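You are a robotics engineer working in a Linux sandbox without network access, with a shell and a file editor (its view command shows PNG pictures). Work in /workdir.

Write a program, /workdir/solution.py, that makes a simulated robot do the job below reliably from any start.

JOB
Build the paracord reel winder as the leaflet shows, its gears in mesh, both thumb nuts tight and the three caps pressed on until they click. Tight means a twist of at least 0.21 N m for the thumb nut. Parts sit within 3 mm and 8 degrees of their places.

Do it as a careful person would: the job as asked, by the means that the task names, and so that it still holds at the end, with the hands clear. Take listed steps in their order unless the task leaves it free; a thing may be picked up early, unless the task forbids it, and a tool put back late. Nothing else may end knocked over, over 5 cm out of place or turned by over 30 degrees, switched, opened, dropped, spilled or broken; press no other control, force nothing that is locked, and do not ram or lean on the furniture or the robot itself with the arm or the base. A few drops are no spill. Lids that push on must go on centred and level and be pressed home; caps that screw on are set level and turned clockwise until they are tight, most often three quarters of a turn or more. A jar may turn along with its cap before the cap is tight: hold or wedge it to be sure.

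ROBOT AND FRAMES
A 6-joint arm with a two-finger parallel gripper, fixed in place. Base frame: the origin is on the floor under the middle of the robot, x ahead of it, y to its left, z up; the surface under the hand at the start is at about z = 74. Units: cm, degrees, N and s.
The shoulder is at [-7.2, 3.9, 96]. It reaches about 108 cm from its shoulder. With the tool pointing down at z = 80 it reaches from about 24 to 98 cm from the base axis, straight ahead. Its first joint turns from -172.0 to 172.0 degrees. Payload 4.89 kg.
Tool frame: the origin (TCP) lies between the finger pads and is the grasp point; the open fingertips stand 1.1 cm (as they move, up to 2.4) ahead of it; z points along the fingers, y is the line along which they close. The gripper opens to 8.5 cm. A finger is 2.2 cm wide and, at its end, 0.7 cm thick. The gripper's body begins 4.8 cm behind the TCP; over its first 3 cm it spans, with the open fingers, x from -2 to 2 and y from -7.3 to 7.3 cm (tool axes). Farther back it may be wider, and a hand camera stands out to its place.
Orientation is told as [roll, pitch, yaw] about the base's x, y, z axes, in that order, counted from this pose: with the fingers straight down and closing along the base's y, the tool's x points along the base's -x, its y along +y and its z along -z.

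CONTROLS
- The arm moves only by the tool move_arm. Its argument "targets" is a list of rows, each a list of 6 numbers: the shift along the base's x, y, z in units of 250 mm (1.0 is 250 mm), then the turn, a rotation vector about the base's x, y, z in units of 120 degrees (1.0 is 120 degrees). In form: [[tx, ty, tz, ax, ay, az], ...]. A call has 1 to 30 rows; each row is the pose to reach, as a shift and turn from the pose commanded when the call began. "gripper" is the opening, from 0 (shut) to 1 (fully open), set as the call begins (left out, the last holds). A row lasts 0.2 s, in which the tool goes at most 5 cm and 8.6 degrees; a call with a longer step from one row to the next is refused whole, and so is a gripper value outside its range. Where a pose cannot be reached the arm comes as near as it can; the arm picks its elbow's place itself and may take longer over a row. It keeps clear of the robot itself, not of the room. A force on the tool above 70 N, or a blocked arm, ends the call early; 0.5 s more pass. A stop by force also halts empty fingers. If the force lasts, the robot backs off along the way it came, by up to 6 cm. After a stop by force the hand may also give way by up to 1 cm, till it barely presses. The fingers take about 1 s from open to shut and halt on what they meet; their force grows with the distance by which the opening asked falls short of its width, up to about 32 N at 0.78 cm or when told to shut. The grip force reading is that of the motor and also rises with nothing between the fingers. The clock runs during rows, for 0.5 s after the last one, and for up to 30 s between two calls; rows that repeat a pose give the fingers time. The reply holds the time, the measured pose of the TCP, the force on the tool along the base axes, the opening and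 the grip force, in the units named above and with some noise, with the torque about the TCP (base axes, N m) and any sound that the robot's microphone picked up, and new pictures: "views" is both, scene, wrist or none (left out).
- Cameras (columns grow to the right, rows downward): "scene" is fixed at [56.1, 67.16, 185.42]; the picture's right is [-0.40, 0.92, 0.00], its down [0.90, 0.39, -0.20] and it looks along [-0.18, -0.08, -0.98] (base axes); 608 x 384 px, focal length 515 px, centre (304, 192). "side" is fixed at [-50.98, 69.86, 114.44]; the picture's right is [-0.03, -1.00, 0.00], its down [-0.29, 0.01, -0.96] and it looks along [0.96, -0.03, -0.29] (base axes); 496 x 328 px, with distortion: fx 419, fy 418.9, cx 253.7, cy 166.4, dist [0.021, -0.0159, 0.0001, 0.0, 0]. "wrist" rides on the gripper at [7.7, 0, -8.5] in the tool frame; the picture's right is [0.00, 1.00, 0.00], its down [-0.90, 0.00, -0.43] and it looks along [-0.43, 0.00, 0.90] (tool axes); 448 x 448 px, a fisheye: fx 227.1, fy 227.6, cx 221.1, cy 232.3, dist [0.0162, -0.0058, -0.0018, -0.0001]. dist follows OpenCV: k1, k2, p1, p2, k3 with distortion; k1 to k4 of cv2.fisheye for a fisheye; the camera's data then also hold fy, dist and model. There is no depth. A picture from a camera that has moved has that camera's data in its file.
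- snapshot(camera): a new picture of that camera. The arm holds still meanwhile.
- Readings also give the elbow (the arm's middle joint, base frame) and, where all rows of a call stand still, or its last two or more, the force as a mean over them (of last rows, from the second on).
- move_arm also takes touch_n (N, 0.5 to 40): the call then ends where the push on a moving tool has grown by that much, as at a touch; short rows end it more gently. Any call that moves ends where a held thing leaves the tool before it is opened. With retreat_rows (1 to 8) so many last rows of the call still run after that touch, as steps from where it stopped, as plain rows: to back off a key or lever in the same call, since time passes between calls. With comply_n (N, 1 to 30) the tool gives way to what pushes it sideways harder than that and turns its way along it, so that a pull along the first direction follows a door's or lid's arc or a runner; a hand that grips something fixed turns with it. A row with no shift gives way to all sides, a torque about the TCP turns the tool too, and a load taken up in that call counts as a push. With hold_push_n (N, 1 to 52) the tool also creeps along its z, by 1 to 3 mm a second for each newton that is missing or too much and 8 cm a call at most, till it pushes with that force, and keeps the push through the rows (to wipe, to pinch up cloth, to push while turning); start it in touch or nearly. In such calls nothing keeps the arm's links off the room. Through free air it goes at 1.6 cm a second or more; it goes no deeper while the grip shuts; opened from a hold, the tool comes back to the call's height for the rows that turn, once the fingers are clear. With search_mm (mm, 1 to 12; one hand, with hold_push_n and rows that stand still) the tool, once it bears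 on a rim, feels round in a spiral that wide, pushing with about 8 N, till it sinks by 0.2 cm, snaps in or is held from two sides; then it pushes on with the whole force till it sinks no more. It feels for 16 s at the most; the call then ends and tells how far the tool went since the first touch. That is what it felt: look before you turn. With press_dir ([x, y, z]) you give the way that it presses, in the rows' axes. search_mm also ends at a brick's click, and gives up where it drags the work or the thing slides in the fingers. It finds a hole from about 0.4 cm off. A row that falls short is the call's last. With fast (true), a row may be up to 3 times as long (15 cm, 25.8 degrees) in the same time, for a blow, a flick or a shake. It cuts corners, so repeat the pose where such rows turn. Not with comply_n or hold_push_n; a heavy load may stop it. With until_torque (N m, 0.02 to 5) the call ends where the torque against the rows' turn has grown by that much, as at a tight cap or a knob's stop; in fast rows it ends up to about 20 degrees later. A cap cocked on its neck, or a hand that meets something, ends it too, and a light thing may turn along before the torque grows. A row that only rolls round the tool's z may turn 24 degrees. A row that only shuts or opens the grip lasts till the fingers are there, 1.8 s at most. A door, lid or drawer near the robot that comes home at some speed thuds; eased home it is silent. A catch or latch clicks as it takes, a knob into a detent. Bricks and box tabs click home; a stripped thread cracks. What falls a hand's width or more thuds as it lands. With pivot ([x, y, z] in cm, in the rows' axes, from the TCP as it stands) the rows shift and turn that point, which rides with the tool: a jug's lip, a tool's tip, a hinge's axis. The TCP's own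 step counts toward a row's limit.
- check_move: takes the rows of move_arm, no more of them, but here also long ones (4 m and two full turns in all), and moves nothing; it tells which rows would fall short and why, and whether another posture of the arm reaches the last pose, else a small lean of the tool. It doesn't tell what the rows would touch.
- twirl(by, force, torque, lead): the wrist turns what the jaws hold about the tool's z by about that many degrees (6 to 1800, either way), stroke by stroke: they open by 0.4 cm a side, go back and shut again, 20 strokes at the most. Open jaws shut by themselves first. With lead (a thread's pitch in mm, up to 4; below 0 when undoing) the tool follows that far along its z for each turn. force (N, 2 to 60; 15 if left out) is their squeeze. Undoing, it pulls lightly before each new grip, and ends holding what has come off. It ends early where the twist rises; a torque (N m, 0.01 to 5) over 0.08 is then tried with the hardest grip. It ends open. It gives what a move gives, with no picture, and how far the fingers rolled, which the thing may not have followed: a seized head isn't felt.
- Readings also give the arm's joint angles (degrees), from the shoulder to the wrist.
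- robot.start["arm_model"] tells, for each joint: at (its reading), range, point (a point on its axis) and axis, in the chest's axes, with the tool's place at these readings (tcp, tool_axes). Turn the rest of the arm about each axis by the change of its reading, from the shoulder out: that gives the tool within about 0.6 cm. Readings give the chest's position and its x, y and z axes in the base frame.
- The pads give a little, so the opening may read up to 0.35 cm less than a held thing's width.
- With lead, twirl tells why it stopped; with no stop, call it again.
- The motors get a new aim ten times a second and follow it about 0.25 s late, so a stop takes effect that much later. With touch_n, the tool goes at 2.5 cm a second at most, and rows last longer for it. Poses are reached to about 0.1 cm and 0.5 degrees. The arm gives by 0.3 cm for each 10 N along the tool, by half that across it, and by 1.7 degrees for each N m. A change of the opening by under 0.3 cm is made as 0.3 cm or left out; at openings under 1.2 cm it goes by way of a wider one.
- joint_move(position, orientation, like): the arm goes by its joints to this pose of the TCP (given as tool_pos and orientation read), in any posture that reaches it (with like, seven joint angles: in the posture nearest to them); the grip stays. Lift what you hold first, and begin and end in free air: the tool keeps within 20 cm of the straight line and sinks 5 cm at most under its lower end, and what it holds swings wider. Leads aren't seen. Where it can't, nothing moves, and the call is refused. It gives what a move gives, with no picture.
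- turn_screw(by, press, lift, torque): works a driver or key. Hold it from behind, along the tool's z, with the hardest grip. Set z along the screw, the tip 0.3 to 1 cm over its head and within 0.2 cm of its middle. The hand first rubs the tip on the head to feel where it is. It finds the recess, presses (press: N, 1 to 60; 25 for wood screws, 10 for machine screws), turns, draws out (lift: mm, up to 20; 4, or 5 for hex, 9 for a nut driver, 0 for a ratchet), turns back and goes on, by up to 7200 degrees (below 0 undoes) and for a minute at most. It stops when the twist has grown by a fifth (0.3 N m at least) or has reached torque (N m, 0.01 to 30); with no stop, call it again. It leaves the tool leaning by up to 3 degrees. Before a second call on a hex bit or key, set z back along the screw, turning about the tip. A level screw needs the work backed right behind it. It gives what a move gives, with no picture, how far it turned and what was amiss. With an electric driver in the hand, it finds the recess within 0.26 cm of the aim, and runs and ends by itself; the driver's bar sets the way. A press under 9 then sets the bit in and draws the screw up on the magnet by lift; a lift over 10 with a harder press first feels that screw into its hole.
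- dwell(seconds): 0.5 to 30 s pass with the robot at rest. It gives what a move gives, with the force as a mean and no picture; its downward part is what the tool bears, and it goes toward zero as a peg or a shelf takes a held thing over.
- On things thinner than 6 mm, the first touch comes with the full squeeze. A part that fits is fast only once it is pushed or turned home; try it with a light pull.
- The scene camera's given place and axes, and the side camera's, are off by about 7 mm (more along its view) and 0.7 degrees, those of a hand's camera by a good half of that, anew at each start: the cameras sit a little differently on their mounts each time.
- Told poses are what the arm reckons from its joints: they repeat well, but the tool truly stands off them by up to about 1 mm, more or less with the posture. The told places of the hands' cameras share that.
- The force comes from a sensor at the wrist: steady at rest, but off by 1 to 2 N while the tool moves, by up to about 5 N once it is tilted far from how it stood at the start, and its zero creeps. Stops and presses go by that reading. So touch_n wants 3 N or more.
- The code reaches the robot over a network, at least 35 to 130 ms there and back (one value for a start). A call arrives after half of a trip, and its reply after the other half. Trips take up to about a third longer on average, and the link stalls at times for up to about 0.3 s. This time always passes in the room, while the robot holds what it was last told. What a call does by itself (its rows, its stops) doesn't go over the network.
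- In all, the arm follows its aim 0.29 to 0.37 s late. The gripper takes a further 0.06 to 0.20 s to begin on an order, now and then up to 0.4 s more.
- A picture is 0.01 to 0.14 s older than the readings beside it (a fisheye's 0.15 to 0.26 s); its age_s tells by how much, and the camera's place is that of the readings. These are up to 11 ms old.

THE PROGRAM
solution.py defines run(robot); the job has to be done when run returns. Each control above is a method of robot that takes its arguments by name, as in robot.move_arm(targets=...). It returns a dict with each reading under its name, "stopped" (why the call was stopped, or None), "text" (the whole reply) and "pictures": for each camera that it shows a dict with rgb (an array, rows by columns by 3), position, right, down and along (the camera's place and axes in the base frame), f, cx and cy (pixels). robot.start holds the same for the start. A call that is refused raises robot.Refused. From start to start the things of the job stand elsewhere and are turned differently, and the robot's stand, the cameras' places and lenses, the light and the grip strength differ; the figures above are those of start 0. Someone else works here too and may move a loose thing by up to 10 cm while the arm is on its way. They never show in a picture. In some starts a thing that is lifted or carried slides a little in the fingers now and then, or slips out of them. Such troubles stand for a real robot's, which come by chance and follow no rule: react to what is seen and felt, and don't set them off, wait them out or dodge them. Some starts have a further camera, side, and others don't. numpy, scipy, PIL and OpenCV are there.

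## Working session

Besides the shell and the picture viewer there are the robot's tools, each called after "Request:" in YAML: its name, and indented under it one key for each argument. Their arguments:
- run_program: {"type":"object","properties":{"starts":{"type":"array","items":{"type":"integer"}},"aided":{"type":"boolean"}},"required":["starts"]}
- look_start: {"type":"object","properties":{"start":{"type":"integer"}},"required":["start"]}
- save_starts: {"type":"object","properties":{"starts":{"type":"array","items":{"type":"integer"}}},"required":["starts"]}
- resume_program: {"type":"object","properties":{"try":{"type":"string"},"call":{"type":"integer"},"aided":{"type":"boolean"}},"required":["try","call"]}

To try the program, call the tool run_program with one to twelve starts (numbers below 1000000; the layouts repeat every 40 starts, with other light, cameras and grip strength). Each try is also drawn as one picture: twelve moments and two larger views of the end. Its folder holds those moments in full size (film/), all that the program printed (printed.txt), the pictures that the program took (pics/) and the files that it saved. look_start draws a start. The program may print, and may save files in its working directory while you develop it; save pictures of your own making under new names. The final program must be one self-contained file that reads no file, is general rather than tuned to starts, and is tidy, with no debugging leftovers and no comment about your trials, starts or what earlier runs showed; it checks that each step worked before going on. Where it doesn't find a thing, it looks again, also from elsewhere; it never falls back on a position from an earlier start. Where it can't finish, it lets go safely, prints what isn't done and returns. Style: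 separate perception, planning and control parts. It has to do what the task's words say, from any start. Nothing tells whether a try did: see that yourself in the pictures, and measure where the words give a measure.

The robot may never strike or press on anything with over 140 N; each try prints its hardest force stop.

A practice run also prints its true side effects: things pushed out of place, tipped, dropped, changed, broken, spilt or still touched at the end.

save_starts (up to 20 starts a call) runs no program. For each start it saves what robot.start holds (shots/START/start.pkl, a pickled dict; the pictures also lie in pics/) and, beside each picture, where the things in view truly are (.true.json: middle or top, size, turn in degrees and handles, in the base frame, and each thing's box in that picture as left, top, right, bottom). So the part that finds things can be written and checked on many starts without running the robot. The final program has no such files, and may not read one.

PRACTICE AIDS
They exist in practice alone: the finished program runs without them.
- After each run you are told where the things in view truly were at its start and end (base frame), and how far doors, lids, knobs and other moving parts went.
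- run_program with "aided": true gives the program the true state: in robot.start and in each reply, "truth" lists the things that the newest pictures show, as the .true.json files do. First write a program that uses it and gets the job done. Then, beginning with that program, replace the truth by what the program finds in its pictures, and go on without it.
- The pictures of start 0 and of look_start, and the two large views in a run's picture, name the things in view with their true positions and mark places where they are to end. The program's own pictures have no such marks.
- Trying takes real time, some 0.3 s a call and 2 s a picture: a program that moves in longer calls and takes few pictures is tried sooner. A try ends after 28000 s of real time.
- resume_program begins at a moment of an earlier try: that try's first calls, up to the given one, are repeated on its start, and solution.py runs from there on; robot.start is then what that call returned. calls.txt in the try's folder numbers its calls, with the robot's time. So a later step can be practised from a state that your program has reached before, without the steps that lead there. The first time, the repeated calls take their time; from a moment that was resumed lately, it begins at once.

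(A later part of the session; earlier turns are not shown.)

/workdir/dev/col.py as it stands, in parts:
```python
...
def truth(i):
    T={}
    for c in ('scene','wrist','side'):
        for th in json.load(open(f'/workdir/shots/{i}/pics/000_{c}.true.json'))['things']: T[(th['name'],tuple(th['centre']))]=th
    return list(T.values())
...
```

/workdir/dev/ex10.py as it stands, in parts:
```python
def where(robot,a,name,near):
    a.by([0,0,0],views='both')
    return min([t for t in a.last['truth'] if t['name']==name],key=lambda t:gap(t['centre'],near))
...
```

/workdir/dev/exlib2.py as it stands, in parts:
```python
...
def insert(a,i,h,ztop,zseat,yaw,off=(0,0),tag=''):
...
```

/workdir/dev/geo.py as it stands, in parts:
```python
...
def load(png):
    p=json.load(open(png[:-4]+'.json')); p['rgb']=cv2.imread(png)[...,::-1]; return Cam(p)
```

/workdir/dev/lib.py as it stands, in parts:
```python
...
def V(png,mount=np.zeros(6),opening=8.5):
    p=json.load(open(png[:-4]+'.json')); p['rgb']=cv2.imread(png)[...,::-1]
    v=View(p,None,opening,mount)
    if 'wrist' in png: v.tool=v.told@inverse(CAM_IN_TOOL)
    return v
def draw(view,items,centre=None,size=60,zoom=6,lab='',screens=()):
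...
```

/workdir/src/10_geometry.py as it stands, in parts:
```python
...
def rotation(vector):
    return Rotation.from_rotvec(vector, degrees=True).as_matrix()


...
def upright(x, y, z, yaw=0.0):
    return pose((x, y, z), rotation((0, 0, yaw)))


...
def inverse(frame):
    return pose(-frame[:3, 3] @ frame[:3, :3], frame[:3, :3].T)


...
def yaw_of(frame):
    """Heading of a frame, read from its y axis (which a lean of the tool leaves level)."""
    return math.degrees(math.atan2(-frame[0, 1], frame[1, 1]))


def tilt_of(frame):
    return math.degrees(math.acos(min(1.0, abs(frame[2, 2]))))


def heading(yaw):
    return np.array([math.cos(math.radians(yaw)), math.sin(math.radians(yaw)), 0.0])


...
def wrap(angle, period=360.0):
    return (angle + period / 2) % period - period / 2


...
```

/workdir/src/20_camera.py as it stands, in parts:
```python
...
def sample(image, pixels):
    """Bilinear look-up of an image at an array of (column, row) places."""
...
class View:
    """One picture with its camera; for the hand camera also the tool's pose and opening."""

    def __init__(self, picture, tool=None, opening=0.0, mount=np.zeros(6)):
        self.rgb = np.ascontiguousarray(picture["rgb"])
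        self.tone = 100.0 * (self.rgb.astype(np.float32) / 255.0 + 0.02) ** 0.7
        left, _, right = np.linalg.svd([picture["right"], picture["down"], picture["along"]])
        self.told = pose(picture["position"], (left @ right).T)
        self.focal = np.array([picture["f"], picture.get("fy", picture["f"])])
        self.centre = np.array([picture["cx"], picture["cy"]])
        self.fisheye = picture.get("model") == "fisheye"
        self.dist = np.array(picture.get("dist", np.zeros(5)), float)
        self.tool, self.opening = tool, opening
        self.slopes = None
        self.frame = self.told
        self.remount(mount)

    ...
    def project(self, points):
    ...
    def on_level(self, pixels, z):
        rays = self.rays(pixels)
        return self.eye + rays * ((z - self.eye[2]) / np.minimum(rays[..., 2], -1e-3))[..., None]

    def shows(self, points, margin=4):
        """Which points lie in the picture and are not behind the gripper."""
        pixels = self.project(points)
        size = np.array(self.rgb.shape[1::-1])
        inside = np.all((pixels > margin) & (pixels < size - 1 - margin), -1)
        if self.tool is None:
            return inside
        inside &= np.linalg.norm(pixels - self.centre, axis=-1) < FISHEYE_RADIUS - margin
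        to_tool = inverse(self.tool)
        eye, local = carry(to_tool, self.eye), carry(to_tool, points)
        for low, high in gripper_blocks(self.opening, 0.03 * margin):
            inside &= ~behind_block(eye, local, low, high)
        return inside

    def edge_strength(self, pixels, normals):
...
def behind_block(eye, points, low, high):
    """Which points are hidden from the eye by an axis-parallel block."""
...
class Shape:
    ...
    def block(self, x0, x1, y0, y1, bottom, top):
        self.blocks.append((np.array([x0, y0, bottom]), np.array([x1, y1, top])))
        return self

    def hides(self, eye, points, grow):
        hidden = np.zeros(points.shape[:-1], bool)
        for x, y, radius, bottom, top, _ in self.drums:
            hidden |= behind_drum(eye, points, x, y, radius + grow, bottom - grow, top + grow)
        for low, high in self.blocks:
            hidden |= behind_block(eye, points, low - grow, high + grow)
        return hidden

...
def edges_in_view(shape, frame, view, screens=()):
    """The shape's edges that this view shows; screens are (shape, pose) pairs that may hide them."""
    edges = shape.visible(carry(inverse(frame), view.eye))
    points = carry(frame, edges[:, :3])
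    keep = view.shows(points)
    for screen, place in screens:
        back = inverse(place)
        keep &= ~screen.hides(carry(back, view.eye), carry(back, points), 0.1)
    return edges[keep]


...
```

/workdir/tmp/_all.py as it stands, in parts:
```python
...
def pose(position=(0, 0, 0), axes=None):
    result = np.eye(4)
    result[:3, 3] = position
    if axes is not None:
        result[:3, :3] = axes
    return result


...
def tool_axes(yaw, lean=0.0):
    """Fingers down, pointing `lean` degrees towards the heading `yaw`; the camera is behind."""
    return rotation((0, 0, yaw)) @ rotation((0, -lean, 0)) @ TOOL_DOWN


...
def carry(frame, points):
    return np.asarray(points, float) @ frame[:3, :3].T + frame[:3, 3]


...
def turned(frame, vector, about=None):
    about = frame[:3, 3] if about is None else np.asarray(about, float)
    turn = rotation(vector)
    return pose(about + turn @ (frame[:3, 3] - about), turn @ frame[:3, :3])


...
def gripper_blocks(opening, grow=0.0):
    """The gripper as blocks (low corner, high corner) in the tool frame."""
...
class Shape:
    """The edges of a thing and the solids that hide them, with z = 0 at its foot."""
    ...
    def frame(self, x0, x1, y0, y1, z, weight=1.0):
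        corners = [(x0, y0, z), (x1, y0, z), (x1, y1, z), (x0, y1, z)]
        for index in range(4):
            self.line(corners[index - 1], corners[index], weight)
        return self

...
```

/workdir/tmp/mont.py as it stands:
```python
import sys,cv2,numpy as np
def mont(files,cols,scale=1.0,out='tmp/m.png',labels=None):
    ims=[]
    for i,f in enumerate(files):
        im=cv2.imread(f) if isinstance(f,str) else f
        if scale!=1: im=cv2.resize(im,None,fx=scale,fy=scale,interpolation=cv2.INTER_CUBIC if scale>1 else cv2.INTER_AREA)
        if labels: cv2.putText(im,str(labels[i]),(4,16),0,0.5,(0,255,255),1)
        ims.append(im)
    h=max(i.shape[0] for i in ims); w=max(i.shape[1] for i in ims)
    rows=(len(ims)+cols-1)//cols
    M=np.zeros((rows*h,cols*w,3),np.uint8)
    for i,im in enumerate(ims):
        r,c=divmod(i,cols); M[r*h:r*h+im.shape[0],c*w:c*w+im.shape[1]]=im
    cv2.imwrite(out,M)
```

View /workdir/tmp/m.png

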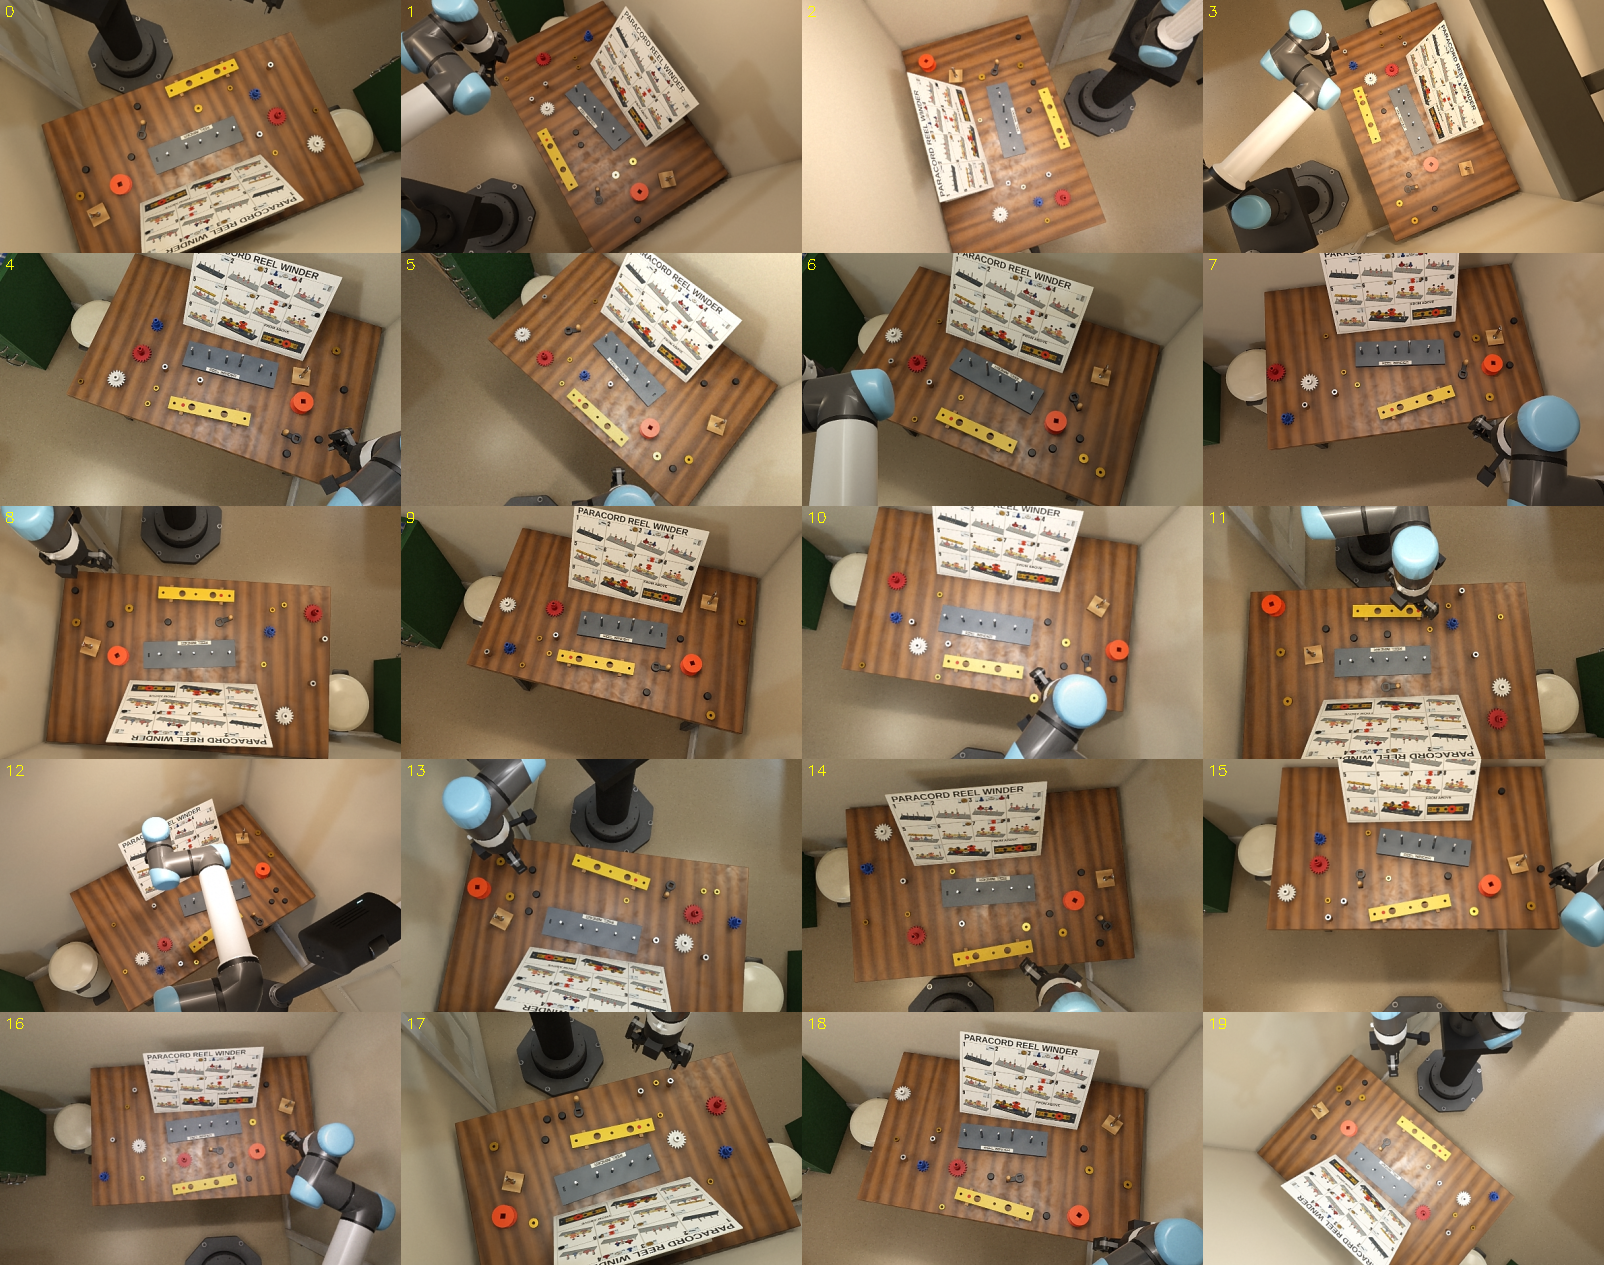

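```bash
cd /workdir && cat > tmp/t.py <<'EOF'
import sys; sys.path.insert(0,'dev')
from lib import *
ims=[]
for n,yaw in ((2,0),(5,90)):
    v=V(f'runs/009_start0/pics/{n:03d}_side.png'); T=pose((25,62,92),tool_axes(yaw))
    s=Shape(0.3)
    for lo,hi in gripper_blocks(8.5)+[(np.array([2,-2.3,-13.]),np.array([10.5,2.3,-7.5]))]:
        s.frame(lo[0],hi[0],lo[1],hi[1],lo[2]).frame(lo[0],hi[0],lo[1],hi[1],hi[2])
    ims.append(draw(v,[],carry(T,[0,0,-8]),90,4.5)); ims.append(draw(v,[(s,T)],carry(T,[0,0,-8]),90,4.5))
mont(ims,2,1,'tmp/m.png')
EOF
python3 tmp/t.py
```

```text
(no output)
```

View /workdir/tmp/m.png

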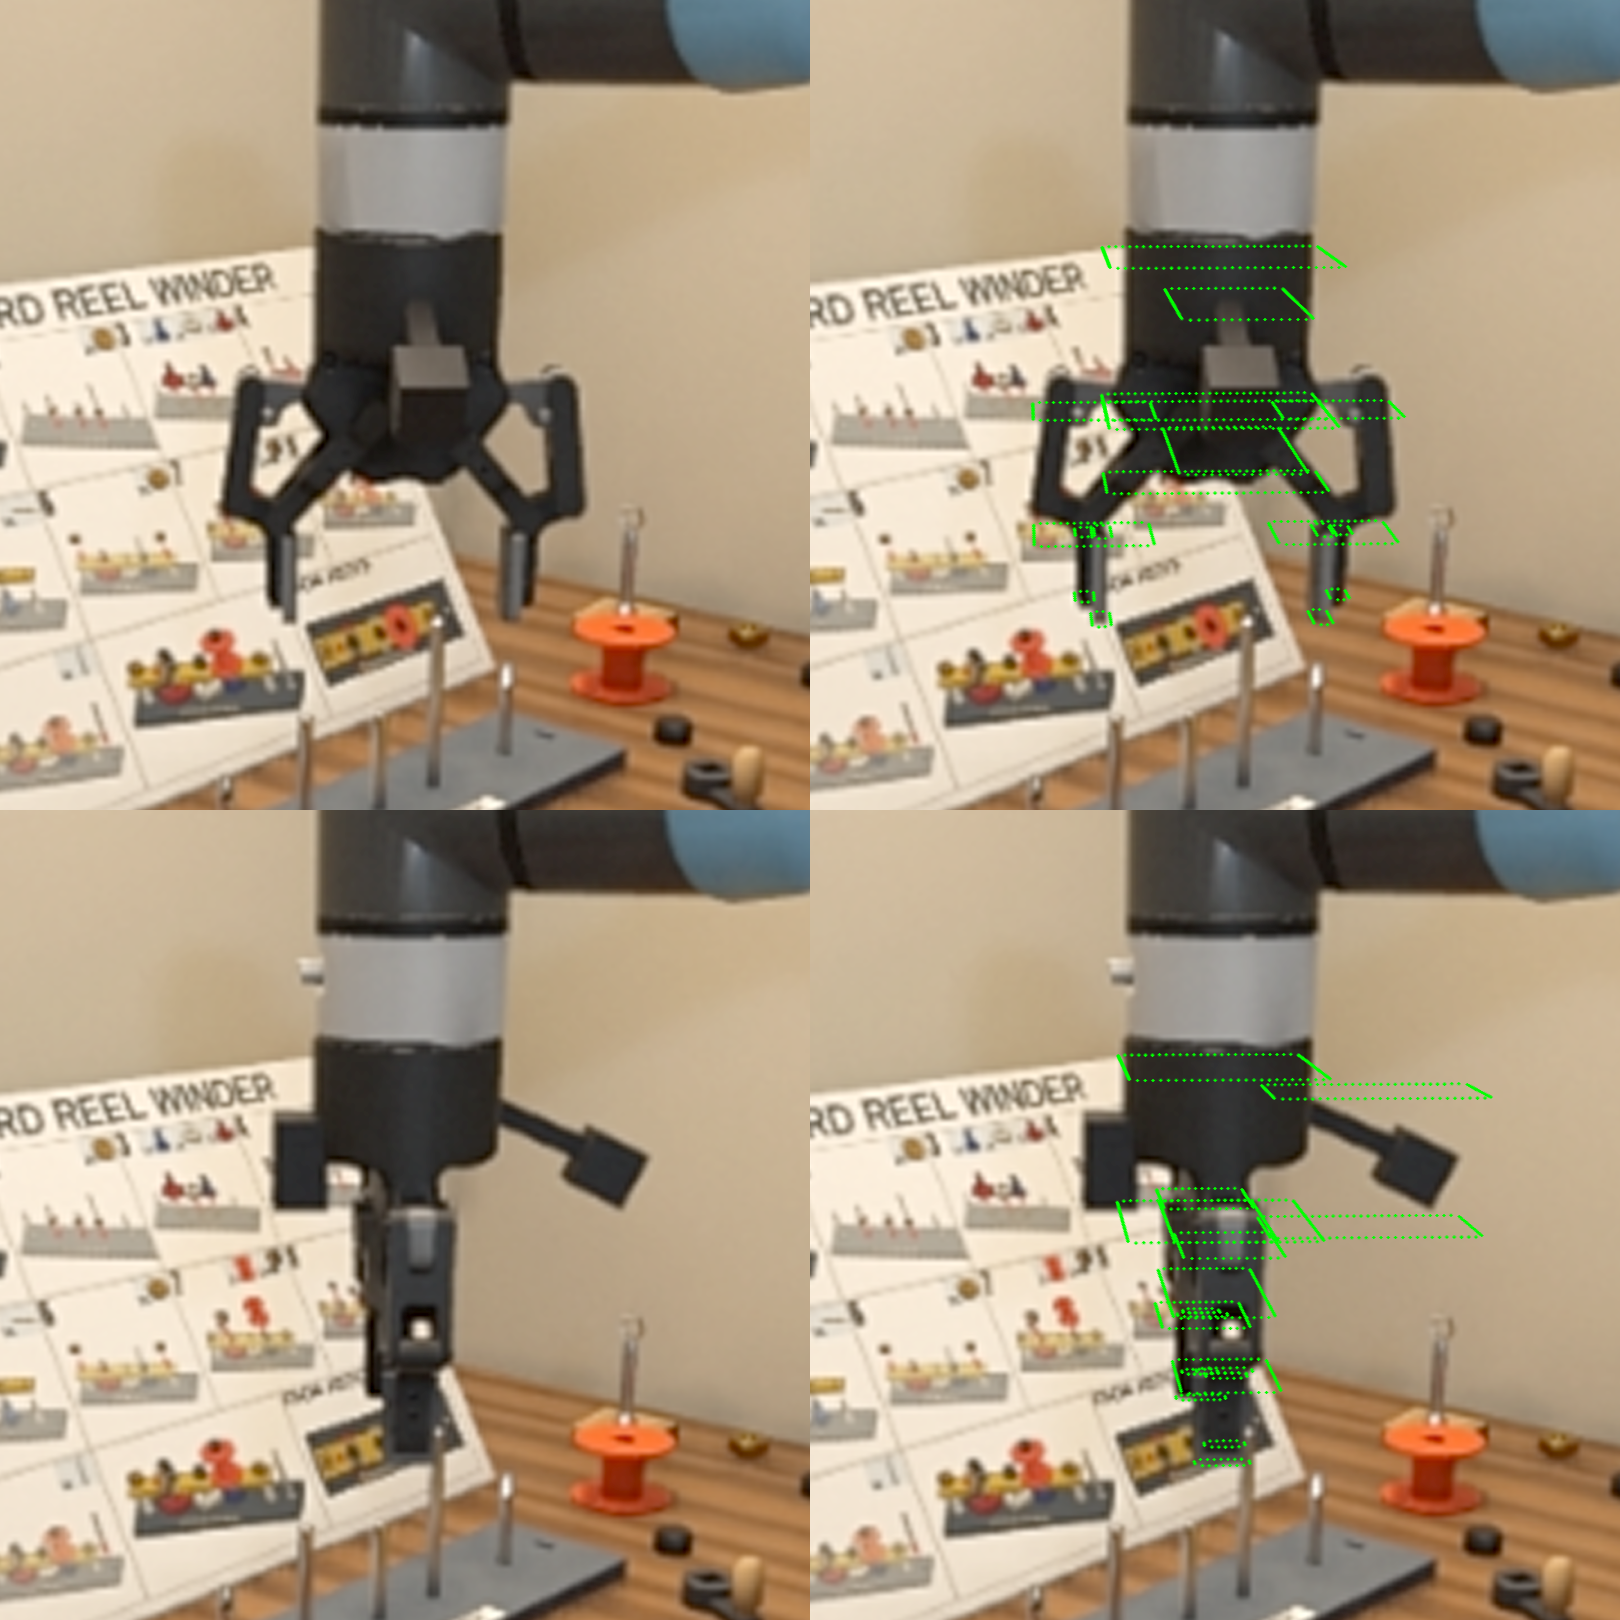

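```bash
cd /workdir && cat > src/00_head.py <<'EOF'
"""Builds the paracord reel winder as its leaflet shows.

Perception finds the table, the leaflet, the base and the loose parts by fitting their edges and
colours to the pictures.  Planning picks grasps and paths that the arm reaches without touching
anything.  Control moves the arm and feels each part home.  The job ties them together.
"""

import itertools
import math
from dataclasses import dataclass

import cv2
import numpy as np
from scipy.spatial.transform import Rotation
EOF
cat > src/15_gripper.py <<'EOF'
# ----------------------------------------------------------------------------------------------
# The robot
# ----------------------------------------------------------------------------------------------

FULL_OPENING = 8.5
FISHEYE_RADIUS = 236
CAMERA_IN_TOOL = np.array([7.7, 0.0, -8.5])
SHOULDER = np.array([6.0, 0.0, 96.0])
UPPER_ARM, FOREARM, WRIST_ASIDE, WRIST_LINK, TOOL_LENGTH = 42.5, 39.2, 13.4, 10.0, 24.2


def finger_reach(opening):
    """How far the fingertips stand ahead of the TCP at this opening."""
    return -3.3 + math.sqrt(5.715 ** 2 - (opening / 2 - 0.6) ** 2)


def gripper_blocks(opening, grow=0.0):
    """The gripper as blocks (low corner, high corner) in the tool frame."""
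    tip, half = finger_reach(opening), opening / 2
    blocks = [((-2.0, -4.5, -7.8), (2.0, 4.5, -4.8)), ((-3.8, -4.5, -14.0), (3.8, 4.5, -7.8))]
    for inner, outer, width, back, front in ((half, half + 0.8, 1.1, tip - 3.8, tip),
                                             (half + 0.7, half + 1.5, 0.8, tip - 3.8, tip - 1.0),
                                             (half / 2 + 0.45, half / 2 + 5.1, 1.9, -9.0, tip - 3.9)):
        blocks.append(((-width, inner, back), (width, outer, front)))
        blocks.append(((-width, -outer, back), (width, -inner, front)))
    return [(np.array(low) - grow, np.array(high) + grow) for low, high in blocks]


ATTACHMENTS = [(np.array([3.5, -2.2, -13.0]), np.array([10.5, 2.2, -7.2])),    # camera
               (np.array([-6.3, -3.0, -13.0]), np.array([-3.5, 3.0, -7.7]))]   # connector
EOF
python3 - <<'EOF'
import re
s=open('/workdir/src/10_geometry.py').read()
s=s.replace('''def tilt_of(frame):''','''def lean_of(tool):
    """The lean of a tool pose, as tool_axes counts it."""
    return math.degrees(math.atan2(tool[:3, 2] @ heading(yaw_of(tool)), -tool[2, 2]))


def tilt_of(frame):''')
open('/workdir/src/10_geometry.py','w').write(s)
EOF
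cat > src/30_site.py <<'EOF'
# ----------------------------------------------------------------------------------------------
# Perception: the table and the leaflet
# ----------------------------------------------------------------------------------------------

TABLE_HEIGHT = 74.0
LEAFLET_WIDTH, LEAFLET_LENGTH, LEAFLET_LEAN = 42.0, 31.0, 30.0


def grid(xs, ys, z=0.0):
    """Points of a level grid, rows along y and columns along x."""
    x, y = np.meshgrid(xs, ys)
    return np.stack([x, y, np.full(x.shape, z)], -1)


def colours_at(views, points, screens=()):
    """The colour of each point in each view, NaN where the view does not show it."""
    colours = np.array([sample(view.colour, view.project(points)) for view in views])
    for colour, view in zip(colours, views):
        colour[~view.shows(points, screens=screens)] = np.nan
    return colours


def mean_seen(values, axis=0):
    """Mean of the values that are not NaN; NaN where there are none."""
    count = np.isfinite(values).sum(axis)
    return np.where(count > 0, np.nansum(values, axis) / np.maximum(count, 1), np.nan)


@dataclass
class Table:
    """The top's middle, with x along it and y away from the robot, and half its length and depth."""
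    frame: np.ndarray
    half: np.ndarray

    @property
    def z(self):
        return self.frame[2, 3]

    def inset(self, points):
        """How far inside the top's outline these points lie."""
        return (self.half - np.abs(carry(inverse(self.frame), points)[..., :2])).min(-1)

    def cells(self, step, rim=0.0):
        return carry(self.frame, grid(*(np.arange(rim - half, half - rim, step) for half in self.half)))


def find_table(views, centre):
    """The wooden top round this point: the largest patch that is redder than the room."""
    step = 0.5
    points = grid(*(np.arange(c - 90, c + 90, step) for c in centre[:2]), TABLE_HEIGHT)
    colour = mean_seen(colours_at(views, points))
    seen = np.isfinite(colour[..., 0])
    lit = seen & (colour[..., 2] > np.nanpercentile(colour[..., 2], 80) - 1.3)
    redness = np.clip(np.where(lit, colour[..., 0], 0) * 300, 0, 180).astype(np.uint8)
    floor = np.percentile(redness[lit], 25)
    level = cv2.threshold(np.maximum(redness[lit], int(floor)), 0, 1, cv2.THRESH_OTSU)[0]
    wood = cv2.morphologyEx((redness > level).astype(np.uint8), cv2.MORPH_OPEN, np.ones((7, 7)))
    joined = cv2.morphologyEx(wood, cv2.MORPH_CLOSE, np.ones((9, 9)))
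    count, labels, stats, _ = cv2.connectedComponentsWithStats(joined)
    if count < 2 or stats[1:, 4].max() * step ** 2 < 1200:
        return None
    top = (labels == 1 + stats[1:, 4].argmax()).astype(np.float32)
    smooth = cv2.GaussianBlur(top, (0, 0), 4)
    slope = cv2.Sobel(smooth, cv2.CV_32F, 1, 0) + 1j * cv2.Sobel(smooth, cv2.CV_32F, 0, 1)
    slope = slope[cv2.erode(seen.astype(np.uint8), np.ones((15, 15))) > 0]
    yaw = np.angle(np.sum(np.abs(slope) * np.exp(4j * np.angle(slope))), deg=True) / 4
    options = []
    for turn in (0, 90, 180, 270):
        frame = upright(0, 0, TABLE_HEIGHT, yaw + turn)
        low, high = np.percentile(carry(inverse(frame), points[top > 0])[:, :2], (0.3, 99.7), axis=0)
        if high[0] - low[0] >= high[1] - low[1] and low[1] + high[1] > 0:
            options.append(Table(frame @ upright(*(low + high) / 2, 0), (high - low) / 2))
    return refine_table(options[0], views, 4.0)


def refine_table(table, views, outwards):
    """Moves each side of the table to where the redness falls off most steeply."""
    across, best = np.arange(-5.0, outwards + 1.0, 0.25), None
    for turn in np.arange(-4.0, 4.1, 1.0):
        frame, sides, total = table.frame @ upright(0, 0, 0, turn), [], 0.0
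        for side in range(4):
            distance, length = table.half[side % 2], table.half[1 - side % 2] - 4
            band = carry(frame @ upright(0, 0, 0, 90 * side), grid(distance + across, np.arange(-length, length, 2.0)))
            redness = np.clip(mean_seen(colours_at(views, band)[..., 0]), -0.1, 0.6)
            fall = np.nansum(np.clip(redness[:, :-4] - redness[:, 4:], -0.2, 0.2), 0)
            sides.append(distance + (across[2:-2][fall.argmax()] if fall.max() > 0.5 else 0.0))
            total += fall.max()
        if best is None or total > best[0]:
            best = total, frame, np.reshape(sides, (2, 2))
    _, frame, (high, low) = best
    return Table(frame @ upright(*(high - low) / 2, 0), (high + low) / 2)


def leaflet_sheet(foot):
    """The frame of the leaflet's face from that of its lower edge: y runs up the sheet."""
    return foot @ pose(axes=rotation((90 - LEAFLET_LEAN, 0, 0)))


def leaflet_shape():
    half = LEAFLET_WIDTH / 2
    return Shape(0.5).frame(-half, half, 0, LEAFLET_LENGTH, 0).block(-half, half, 0, LEAFLET_LENGTH, -0.3, 0)


def find_leaflet(views, table):
    """The lower edge of the leaflet: a bright sheet that leans back, with wood round it."""
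    half = LEAFLET_WIDTH / 2
    rim = [((x, 0), (0, -1)) for x in np.arange(1 - half, half, 2.0)]
    rim += [((side * half, y), (side, 0)) for side in (-1, 1) for y in np.arange(1.0, 26.0, 2.0)]
    place, outward = np.array(rim).transpose(1, 0, 2)
    place, outward = np.c_[place, np.zeros(len(rim))], np.c_[outward, np.zeros(len(rim))]
    best = (0.0, None)
    for turn in (-8, -4, 0, 4, 8):
        axes = table.frame @ upright(0, 0, 0, turn)
        feet = carry(axes, grid(np.arange(half - table.half[0], table.half[0] - half), np.arange(-12, table.half[1] - 8)))
        feet = feet.reshape(-1, 1, 3)
        inner, outer = (colours_at(views, feet + (place + side * outward) @ leaflet_sheet(axes)[:3, :3].T)
                        for side in (-0.8, 0.8))
        step = np.minimum(outer[..., 0] - inner[..., 0], 0.3) + 0.3 * np.minimum(inner[..., 2] - outer[..., 2], 0.8)
        score = np.nansum(mean_seen(step), -1) / len(rim)
        if score.max() > best[0]:
            best = score.max(), pose(feet[score.argmax(), 0], axes[:3, :3])
    return best[1] if best[0] > 0.15 else None
EOF
python3 - <<'EOF'
s=open('/workdir/src/20_camera.py').read()
s=s.replace('''        self.tone = 100.0 * (self.rgb.astype(np.float32) / 255.0 + 0.02) ** 0.7
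''','''        self.tone = 100.0 * (self.rgb.astype(np.float32) / 255.0 + 0.02) ** 0.7
        red, green, blue = cv2.split(cv2.GaussianBlur(self.rgb.astype(np.float32), (0, 0), 0.8) + 4.0)
        self.colour = np.log(cv2.merge([red / green, green / blue, (red + green + blue) / 3]))
''')
s=s.replace('''    def shows(self, points, margin=4):
        """Which points lie in the picture and are not behind the gripper."""
        pixels = self.project(points)
        size = np.array(self.rgb.shape[1::-1])
        inside = np.all((pixels > margin) & (pixels < size - 1 - margin), -1)
        if self.tool is None:
            return inside
        inside &= np.linalg.norm(pixels - self.centre, axis=-1) < FISHEYE_RADIUS - margin
        to_tool = inverse(self.tool)
        eye, local = carry(to_tool, self.eye), carry(to_tool, points)
        for low, high in gripper_blocks(self.opening, 0.03 * margin):
            inside &= ~behind_block(eye, local, low, high)
        return inside
''','''    def shows(self, points, screens=()):
        """Which points lie in the picture, neither behind the gripper nor behind a (shape, pose)."""
        pixels = self.project(points)
        inside = np.all((pixels > 4) & (pixels < np.array(self.rgb.shape[1::-1]) - 5), -1)
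        if self.tool is not None:
            inside &= np.linalg.norm(pixels - self.centre, axis=-1) < FISHEYE_RADIUS - 4
            gripper = Shape()
            gripper.blocks = gripper_blocks(self.opening)
            screens = [(gripper, self.tool), *screens]
        for screen, place in screens:
            back = inverse(place)
            inside[inside] = ~screen.hides(carry(back, self.eye), carry(back, points[inside]), 0.1)
        return inside
''')
s=s.replace('''    points = carry(frame, edges[:, :3])
    keep = view.shows(points)
    for screen, place in screens:
        back = inverse(place)
        keep &= ~screen.hides(carry(back, view.eye), carry(back, points), 0.1)
    return edges[keep]
''','''    return edges[view.shows(carry(frame, edges[:, :3]), screens)]
''')
s=s.replace('''    """One picture with its camera; for the hand camera also the tool's pose and opening."""
''','''    """One picture with its camera; for the hand camera also the tool's pose and opening.

    Colours are kept as log(red / green), log(green / blue) and log(brightness).
    """
''')
s=s.replace('''        self.slopes = None
        self.frame = self.told
''','''        self.slopes = None
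''')
open('/workdir/src/20_camera.py','w').write(s)
EOF
cat > tmp/t.py <<'EOF'
import sys,time; sys.path.insert(0,'dev')
from lib import *
from col import truth
ims=[]
for i in range(40):
    s=pickle.load(open(f'shots/{i}/start.pkl','rb')); v=View(s['pictures']['scene'])
    t0=time.time()
    T=find_table([v],v.on_level(v.centre,74)); t1=time.time()
    L=find_leaflet([v],T)
    b=[t for t in truth(i) if t['name']=='winder base'][0]
    inv=inverse(T.frame)
    print(i,T.half*2,round(wrap(yaw_of(T.frame)),1),carry(inv,[0,0,74])[:2],None if L is None else (carry(inv,L[:3,3])[:2],round(wrap(yaw_of(L)-yaw_of(T.frame)))),carry(inv,b['centre'])[:2],round(wrap(b['yaw']-yaw_of(T.frame))),'%.1f %.1f'%(t1-t0,time.time()-t1))
    im=np.ascontiguousarray(v.rgb[...,::-1])
    c=carry(T.frame,[(a*T.half[0],b*T.half[1],0) for a,b in((1,1),(1,-1),(-1,-1),(-1,1))]); cv2.polylines(im,[v.project(c).astype(np.int32)],True,(0,255,0),2)
    if L is not None: cv2.polylines(im,[v.project(carry(leaflet_sheet(L),[(-21,0,0),(21,0,0),(21,31,0),(-21,31,0)])).astype(np.int32)],True,(255,0,0),2)
    ims.append(im)
mont(ims,6,0.44,'tmp/m.png',labels=list(range(40)))
EOF
python3 tmp/t.py
```

```text
0 [91.783 57.423] -45.3 [ 12.774 -74.304] (array([2.109, 8.   ]), 0) [-0.295 -2.382] 0 0.1 0.2
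1 [57.564 49.603] 46.6 [-74.311 -23.079] None [ -0.795 -22.312] -83 0.1 0.0
2 [92.205 57.035] -44.8 [ 12.783 -73.877] (array([-0.102,  8.   ]), 0) [ 3.049 -3.346] -3 0.1 0.2
3 [91.486 57.784] -90.7 [ 13.138 -76.208] (array([-6.448,  4.461]), -4) [-0.572 -4.376] 1 0.1 0.2
4 [58.703 37.545] 44.8 [-74.925 -46.271] None [ -1.522 -28.812] -86 0.1 0.0
5 [57.776 39.349] 44.0 [-82.617 -41.163] None [  0.113 -28.064] -98 0.1 0.0
6 [58.57  49.629] -135.9 [80.956 -6.637] None [  5.176 -21.66 ] -98 0.1 0.1
7 [58.004 48.019] -134.6 [86.023 -7.952] None [  2.781 -20.402] 84 0.1 0.1
8 [90.576 57.034] -90.2 [ 13.104 -81.303] (array([-1.288,  7.   ]), 0) [ 1.028 -3.346] 5 0.1 0.2
9 [91.175 57.229] -45.7 [ -0.281 -88.3  ] (array([-0.587,  8.   ]), 0) [ 2.628 -2.132] 6 0.1 0.2
10 [91.303 57.55 ] -45.7 [  5.234 -78.819] (array([0.349, 8.   ]), 0) [-0.479 -6.194] 1 0.1 0.2
11 [91.515 55.383] -45.2 [  7.183 -74.861] (array([0.242, 9.   ]), 0) [ 1.507 -3.326] 0 0.1 0.2
12 [57.792 52.278] -45.5 [-59.958  -9.163] None [ -5.822 -28.091] 78 0.1 0.0
13 [90.674 55.672] -45.3 [  4.069 -69.784] (array([0.663, 7.   ]), 0) [ 3.281 -0.915] -4 0.1 0.2
14 [92.025 57.816] -45.7 [-24.439 -64.388] (array([-3.013,  8.   ]), 0) [ 1.688 -1.425] 180 0.1 0.2
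15 [58.471 40.79 ] -135.4 [ 75.309 -23.359] None [  1.836 -22.999] 81 0.1 0.0
16 [58.031 25.319] 46.5 [-76.64  -38.872] None [ -0.877 -33.299] -88 0.1 0.0
17 [92.445 58.07 ] -44.7 [  8.497 -79.242] (array([1.777, 7.   ]), 0) [5.262 0.465] 4 0.1 0.2
18 [57.761 38.769] 0.1 [-75.92  -35.035] None [ -1.004 -25.156] -86 0.1 0.0
19 [57.382 45.128] -135.1 [75.234 -9.865] None [ -0.976 -21.707] 91 0.1 0.0
20 [91.736 57.276] -45.1 [  9.528 -74.732] (array([0.55 , 5.976]), -4) [ 4.25  -6.223] -5 0.1 0.2
21 [91.413 57.301] -44.7 [  7.736 -74.18 ] (array([-0.706,  8.   ]), 0) [ 0.701 -6.751] -9 0.1 0.2
22 [93.126 58.737] -45.0 [  3.317 -79.55 ] (array([-1.563,  7.   ]), 0) [-0.044 -1.134] -6 0.1 0.2
23 [57.884 42.162] -135.5 [ 85.116 -20.784] None [  0.492 -23.219] 93 0.1 0.0
24 [57.656 33.71 ] -135.2 [ 86.407 -14.866] None [  3.574 -28.822] 88 0.1 0.0
25 [57.626 40.295] 44.3 [-74.682 -41.173] None [ -1.794 -22.714] -82 0.1 0.0
26 [88.319 57.908] -44.5 [ 20.265 -73.389] (array([1.841, 8.   ]), 0) [ 0.707 -2.865] -3 0.1 0.2
27 [91.173 57.314] -88.6 [  1.863 -84.931] (array([0.414, 7.   ]), 0) [-0.739 -3.143] -1 0.1 0.2
28 [91.838 57.941] -90.4 [ 14.584 -74.789] (array([3.583, 7.268]), 4) [ 0.1 -0.1] 2 0.1 0.2
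29 [58.632 24.999] -134.9 [ 76.168 -25.598] None [  0.282 -31.291] 91 0.1 0.0
30 [93.842 44.671] -44.5 [ 11.248 -62.561] (array([-5.927, 14.449]), -4) [0.928 5.915] 7 0.1 0.1
31 [92.994 58.026] -45.8 [  3.598 -70.213] (array([-0.497,  8.   ]), 0) [-1.881 -0.07 ] -3 0.1 0.2
32 [57.309 44.415] -133.9 [ 75.574 -20.57 ] None [  2.312 -20.138] -86 0.1 0.0
33 [91.063 57.142] -89.9 [ 18.223 -71.869] (array([0.469, 7.   ]), 0) [-11.713  -1.442] 5 0.1 0.2
34 [57.849 37.707] 44.2 [-85.16  -30.715] None [ -1.105 -28.654] -93 0.1 0.0
35 [92.035 70.9  ] -45.2 [ -2.172 -61.618] (array([-0.017, 14.   ]), 0) [1.546 9.53 ] 1 0.1 0.2
36 [57.892 37.876] -136.7 [ 77.345 -27.484] None [  4.783 -25.748] 102 0.1 0.0
37 [91.678 49.677] -44.2 [  2.715 -80.829] (array([ 1.161, 11.   ]), 0) [4.509 3.653] -4 0.1 0.1
38 [57.28  37.804] 45.3 [-85.443 -28.496] None [ -2.128 -25.89 ] -96 0.1 0.0
39 [91.82  57.931] -44.8 [  2.309 -75.438] (array([0.09, 8.  ]), 0) [ 0.759 -2.741] 0 0.1 0.2
```

View /workdir/tmp/m.png

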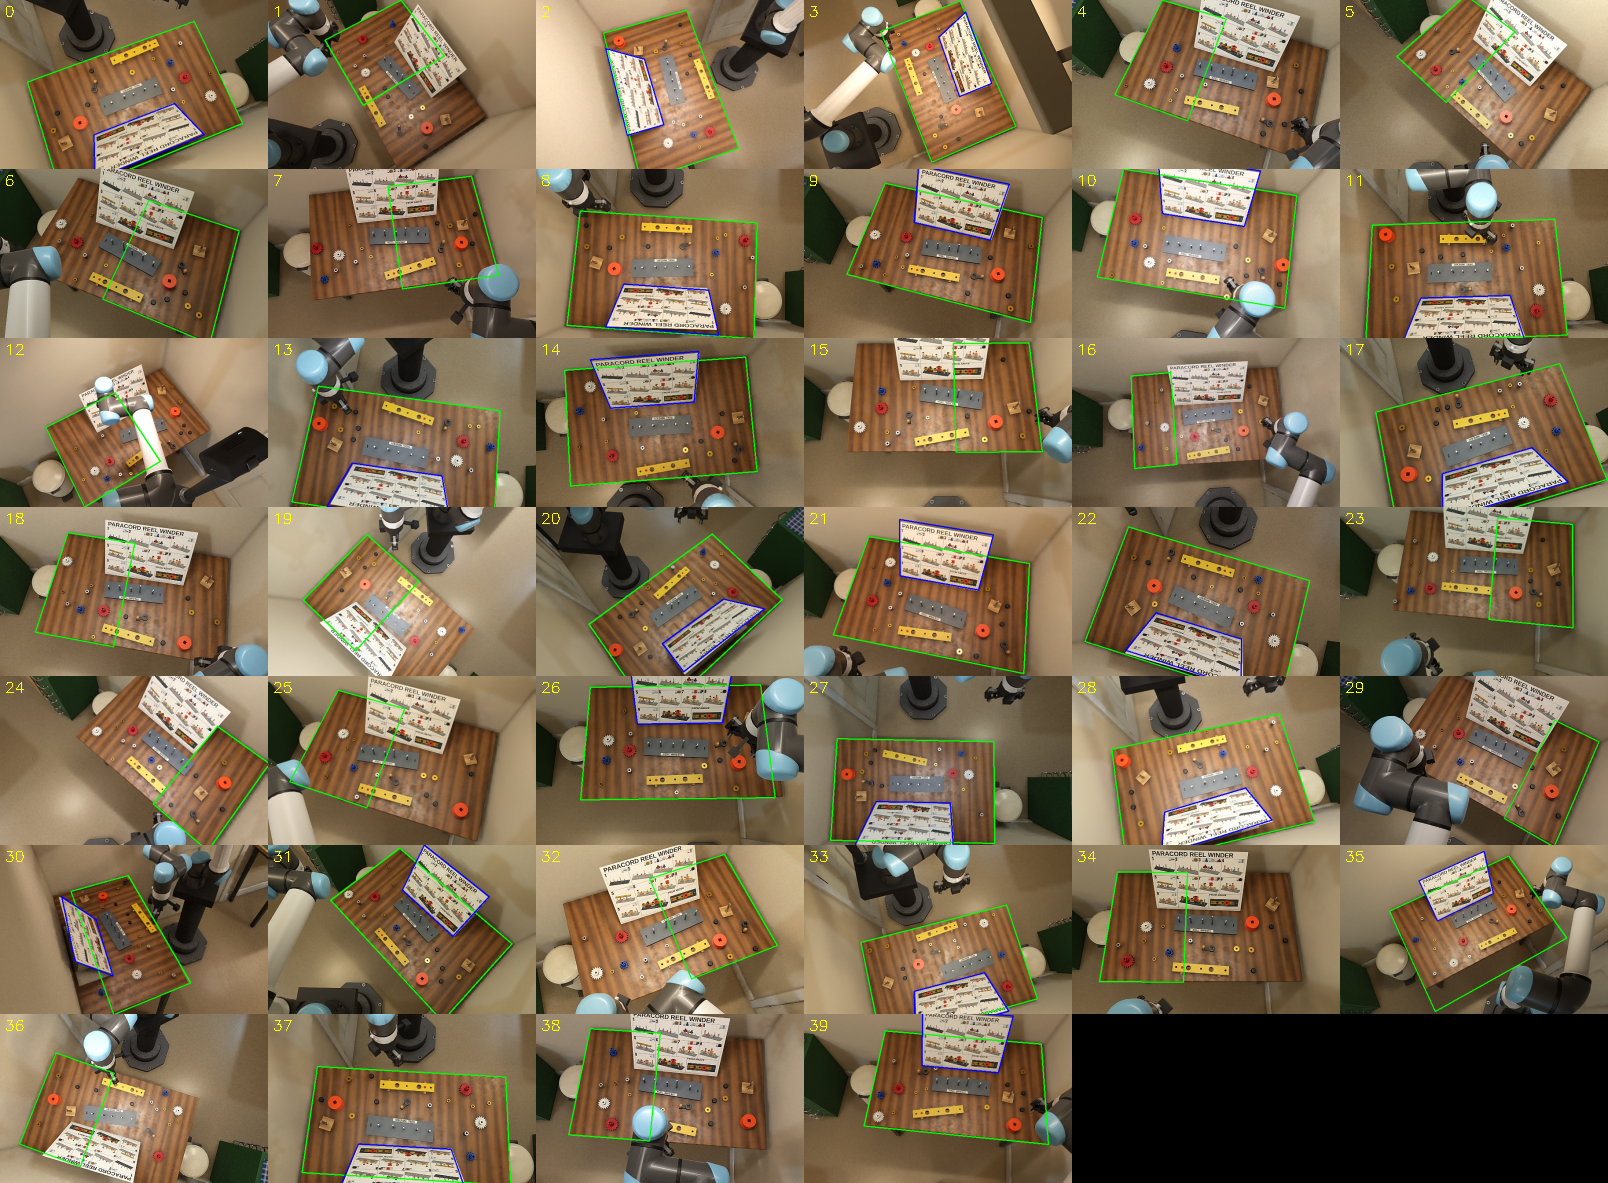

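```bash
cd /workdir && python3 - <<'EOF'
s=open('/workdir/src/30_site.py').read()
a=s.index('def find_table'); b=s.index('def refine_table')
s=s[:a]+'''def best_rectangle(image, corner, step, half, band):
    """The pose and score of the rectangle along whose sides a level map falls off the most.

    The map's rows run along y and its columns along x, from `corner` in steps of `step`.
    """
    size = len(image)
    middle = np.array(image.shape[::-1]) / 2 - 0.5
    span, reach = np.round(2 * half / step).astype(int), np.round(half / step).astype(int)
    shift, best = max(1, round(band / step)), (0.0, None)
    turn_step = min(3.0, math.degrees(band / half[0]))
    for yaw in np.arange(-90.0, 90.0, turn_step):
        level = cv2.warpAffine(image, cv2.getRotationMatrix2D(tuple(middle), yaw, 1.0), (size, size), borderValue=np.nan)
        score = np.zeros_like(level)
        for axis, length, distance in ((1, span[1], reach[0]), (0, span[0], reach[1])):
            fall = np.clip(np.nan_to_num(np.roll(level, shift, axis) - np.roll(level, -shift, axis)), -0.25, 0.25)
            fall = cv2.blur(fall, (1, length) if axis else (length, 1), borderType=cv2.BORDER_CONSTANT)
            score += (np.roll(fall, -distance, axis) - np.roll(fall, distance, axis)) * length / (2 * span.sum())
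        _, top, _, place = cv2.minMaxLoc(score)
        if top > best[0]:
            centre = corner + step * (np.r_[middle, 0] + rotation((0, 0, yaw)) @ np.r_[place - middle, 0])
            best = top, upright(*centre, yaw)
    return best


def find_table(views, centre):
    """The wooden top near this point: a rectangle that is redder than the room round it."""
    points = grid(*(np.arange(-100.0, 100.0) + c for c in centre[:2]), TABLE_HEIGHT)
    redness = mean_seen(colours_at(views, points))[..., 0].astype(np.float32)
    score, frame = best_rectangle(np.clip(redness, 0.05, 0.6), points[0, 0], 1.0, TABLE_SIZE / 2, 2.0)
    if score < 0.04:
        return None
    if frame[:2, 1] @ frame[:2, 3] < 0:
        frame = turned(frame, (0, 0, 180))
    return refine_table(Table(frame, TABLE_SIZE / 2), views)


'''+s[b:]
s=s.replace('TABLE_HEIGHT = 74.0\n','TABLE_HEIGHT, TABLE_SIZE = 74.0, np.array([92.0, 57.5])\n')
s=s.replace('def refine_table(table, views, outwards):','def refine_table(table, views):').replace('np.arange(-5.0, outwards + 1.0, 0.25)','np.arange(-3.5, 3.6, 0.25)').replace('for turn in np.arange(-4.0, 4.1, 1.0):','for turn in np.arange(-2.0, 2.1, 0.5):')
open('/workdir/src/30_site.py','w').write(s)
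EOF
python3 tmp/t.py
```

```text
0 [91.5 57.5] -45.2 [ 12.722 -74.387] (array([2.25, 8.  ]), 0) [-0.207 -2.439] 0 0.1 0.2
1 [92.5 57.5] -44.7 [  3.443 -73.651] (array([-0.25,  8.  ]), 0) [ 1.121 -0.167] 9 0.1 0.2
2 [92.25 57.25] -44.7 [ 12.491 -73.927] (array([-0.125,  8.   ]), 0) [ 2.94 -3.37] -3 0.1 0.2
3 [91.5 57.5] -90.6 [ 13.022 -76.259] (array([-6.455,  4.461]), -4) [-0.581 -4.407] 1 0.1 0.2
4 [92.25 58.5 ] -45.2 [ 18.742 -75.031] (array([1.875, 8.   ]), 0) [ 1.354 -1.611] 4 0.1 0.2
5 [92.5 58. ] -45.2 [ 13.611 -83.295] (array([-0.25,  8.  ]), 0) [ 1.712 -0.384] -9 0.1 0.2
6 [92.25 58.5 ] -45.2 [ 13.878 -80.876] (array([-3.125,  7.   ]), 0) [-0.123 -4.901] 171 0.1 0.2
7 [91.75 58.5 ] -44.7 [ 14.128 -86.436] (array([1.125, 8.   ]), 0) [ 1.611 -3.204] -6 0.1 0.2
8 [91.  56.5] -89.6 [ 12.188 -81.342] (array([-0.5,  7. ]), 0) [ 0.879 -3.269] 5 0.1 0.2
9 [91.   57.25] -45.2 [ -0.936 -88.199] (array([0.5, 8. ]), 0) [ 2.783 -2.062] 5 0.1 0.2
10 [91.5 57.5] -45.2 [  4.414 -78.887] (array([0.25, 8.  ]), 0) [-0.597 -6.21 ] 0 0.1 0.2
11 [91.5 56.5] -45.2 [  7.011 -75.569] (array([0.25, 8.  ]), 0) [ 1.437 -4.025] 0 0.1 0.2
12 [92.5  58.25] -135.0 [-11.505 -60.308] (array([1.236, 6.931]), -4) [ 7.96  -6.363] 167 0.1 0.2
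13 [90.75 57.  ] -44.7 [  3.471 -70.518] (array([0.625, 6.   ]), 0) [ 3.456 -1.644] -4 0.1 0.2
14 [92.   57.75] -45.2 [-24.987 -64.107] (array([-3.,  8.]), 0) [ 1.708 -1.382] 179 0.1 0.2
15 [92.5  58.75] -45.7 [  3.205 -75.331] (array([-1.25,  8.  ]), 0) [ 3.278 -1.857] -8 0.1 0.2
16 [92.5  58.25] -45.2 [  7.731 -75.533] (array([1.75, 8.  ]), 0) [-0.046  0.035] 4 0.1 0.2
17 [92.75 58.  ] -45.2 [  9.014 -79.095] (array([1.625, 7.   ]), 0) [5.185 0.585] 4 0.1 0.2
18 [91.  57.5] -90.0 [  9.013 -75.729] (array([1.5, 8. ]), 0) [-0.987 -0.829] 4 0.1 0.2
19 [91.25 57.  ] -44.7 [ 12.649 -74.97 ] (array([0.375, 8.   ]), 0) [1.364 1.325] 1 0.1 0.2
20 [91.75 57.25] -44.7 [  9.151 -74.739] (array([0.613, 6.974]), -4) [ 4.396 -6.191] -5 0.1 0.2
21 [91.5 57.5] -44.7 [  7.65  -74.113] (array([-0.75,  8.  ]), 0) [ 0.626 -6.683] -9 0.1 0.2
22 [92.75 58.5 ] -44.7 [  2.909 -79.528] (array([-1.375,  7.   ]), 0) [ 0.051 -1.092] -6 0.1 0.2
23 [92.   58.25] -45.2 [  3.905 -85.03 ] (array([-2.,  8.]), 0) [ 1.901 -0.394] 3 0.1 0.2
24 [91.25 57.5 ] -45.2 [ 13.803 -86.241] (array([-10.111,   7.724]), -4) [-0.146 -3.407] -2 0.1 0.2
25 [91.75 58.  ] -45.2 [ 14.614 -75.236] (array([0.125, 8.   ]), 0) [-3.126 -2.17 ] 7 0.1 0.2
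26 [92.25 57.75] -44.7 [ 18.44  -73.331] (array([-0.125,  8.   ]), 0) [-1.294 -2.856] -3 0.1 0.2
27 [91.25 57.25] -89.0 [  2.558 -84.934] (array([0.375, 7.   ]), 0) [-0.615 -3.166] -1 0.1 0.2
28 [91.75 57.5 ] -90.6 [ 14.846 -74.618] (array([2.125, 7.   ]), 0) [0.112 0.023] 3 0.1 0.2
29 [91.5 58.5] -44.7 [  7.476 -75.98 ] (array([-0.75,  8.  ]), 0) [ 2.057 -0.074] 1 0.1 0.2
30 [93.75 58.25] -45.7 [ 12.472 -69.199] (array([-4.875,  8.   ]), 0) [ 0.726 -0.953] 9 0.1 0.2
31 [93.   58.25] -45.7 [  3.517 -70.272] (array([-0.5,  8. ]), 0) [-1.746 -0.112] -3 0.1 0.2
32 [91.5 58. ] -44.7 [  4.189 -76.068] (array([0.25, 8.  ]), 0) [ 3.634 -2.807] -175 0.1 0.2
33 [91.  57.5] -90.1 [ 18.546 -71.82 ] (array([0.5, 7. ]), 0) [-11.625  -1.493] 5 0.1 0.2
34 [91.   57.75] -45.7 [  3.814 -85.211] (array([-1.5,  7. ]), 0) [ 1.927 -1.152] -3 0.1 0.2
35 [92.25 57.75] -45.7 [ -1.644 -68.004] (array([-0.125,  8.   ]), 0) [1.496 3.171] 2 0.1 0.2
36 [92. 58.] -44.7 [ -2.914 -76.126] (array([1., 6.]), 0) [ 1.405 -3.672] 10 0.1 0.2
37 [91.75 57.25] -44.7 [  3.404 -84.545] (array([1.125, 7.   ]), 0) [ 4.543 -0.051] -3 0.1 0.2
38 [91.25 57.5 ] -44.7 [  1.775 -85.285] (array([1.375, 7.   ]), 0) [-0.842 -1.971] -6 0.1 0.2
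39 [91.75 58.  ] -45.2 [  2.755 -75.378] (array([0.125, 8.   ]), 0) [ 0.714 -2.693] 0 0.1 0.2
```

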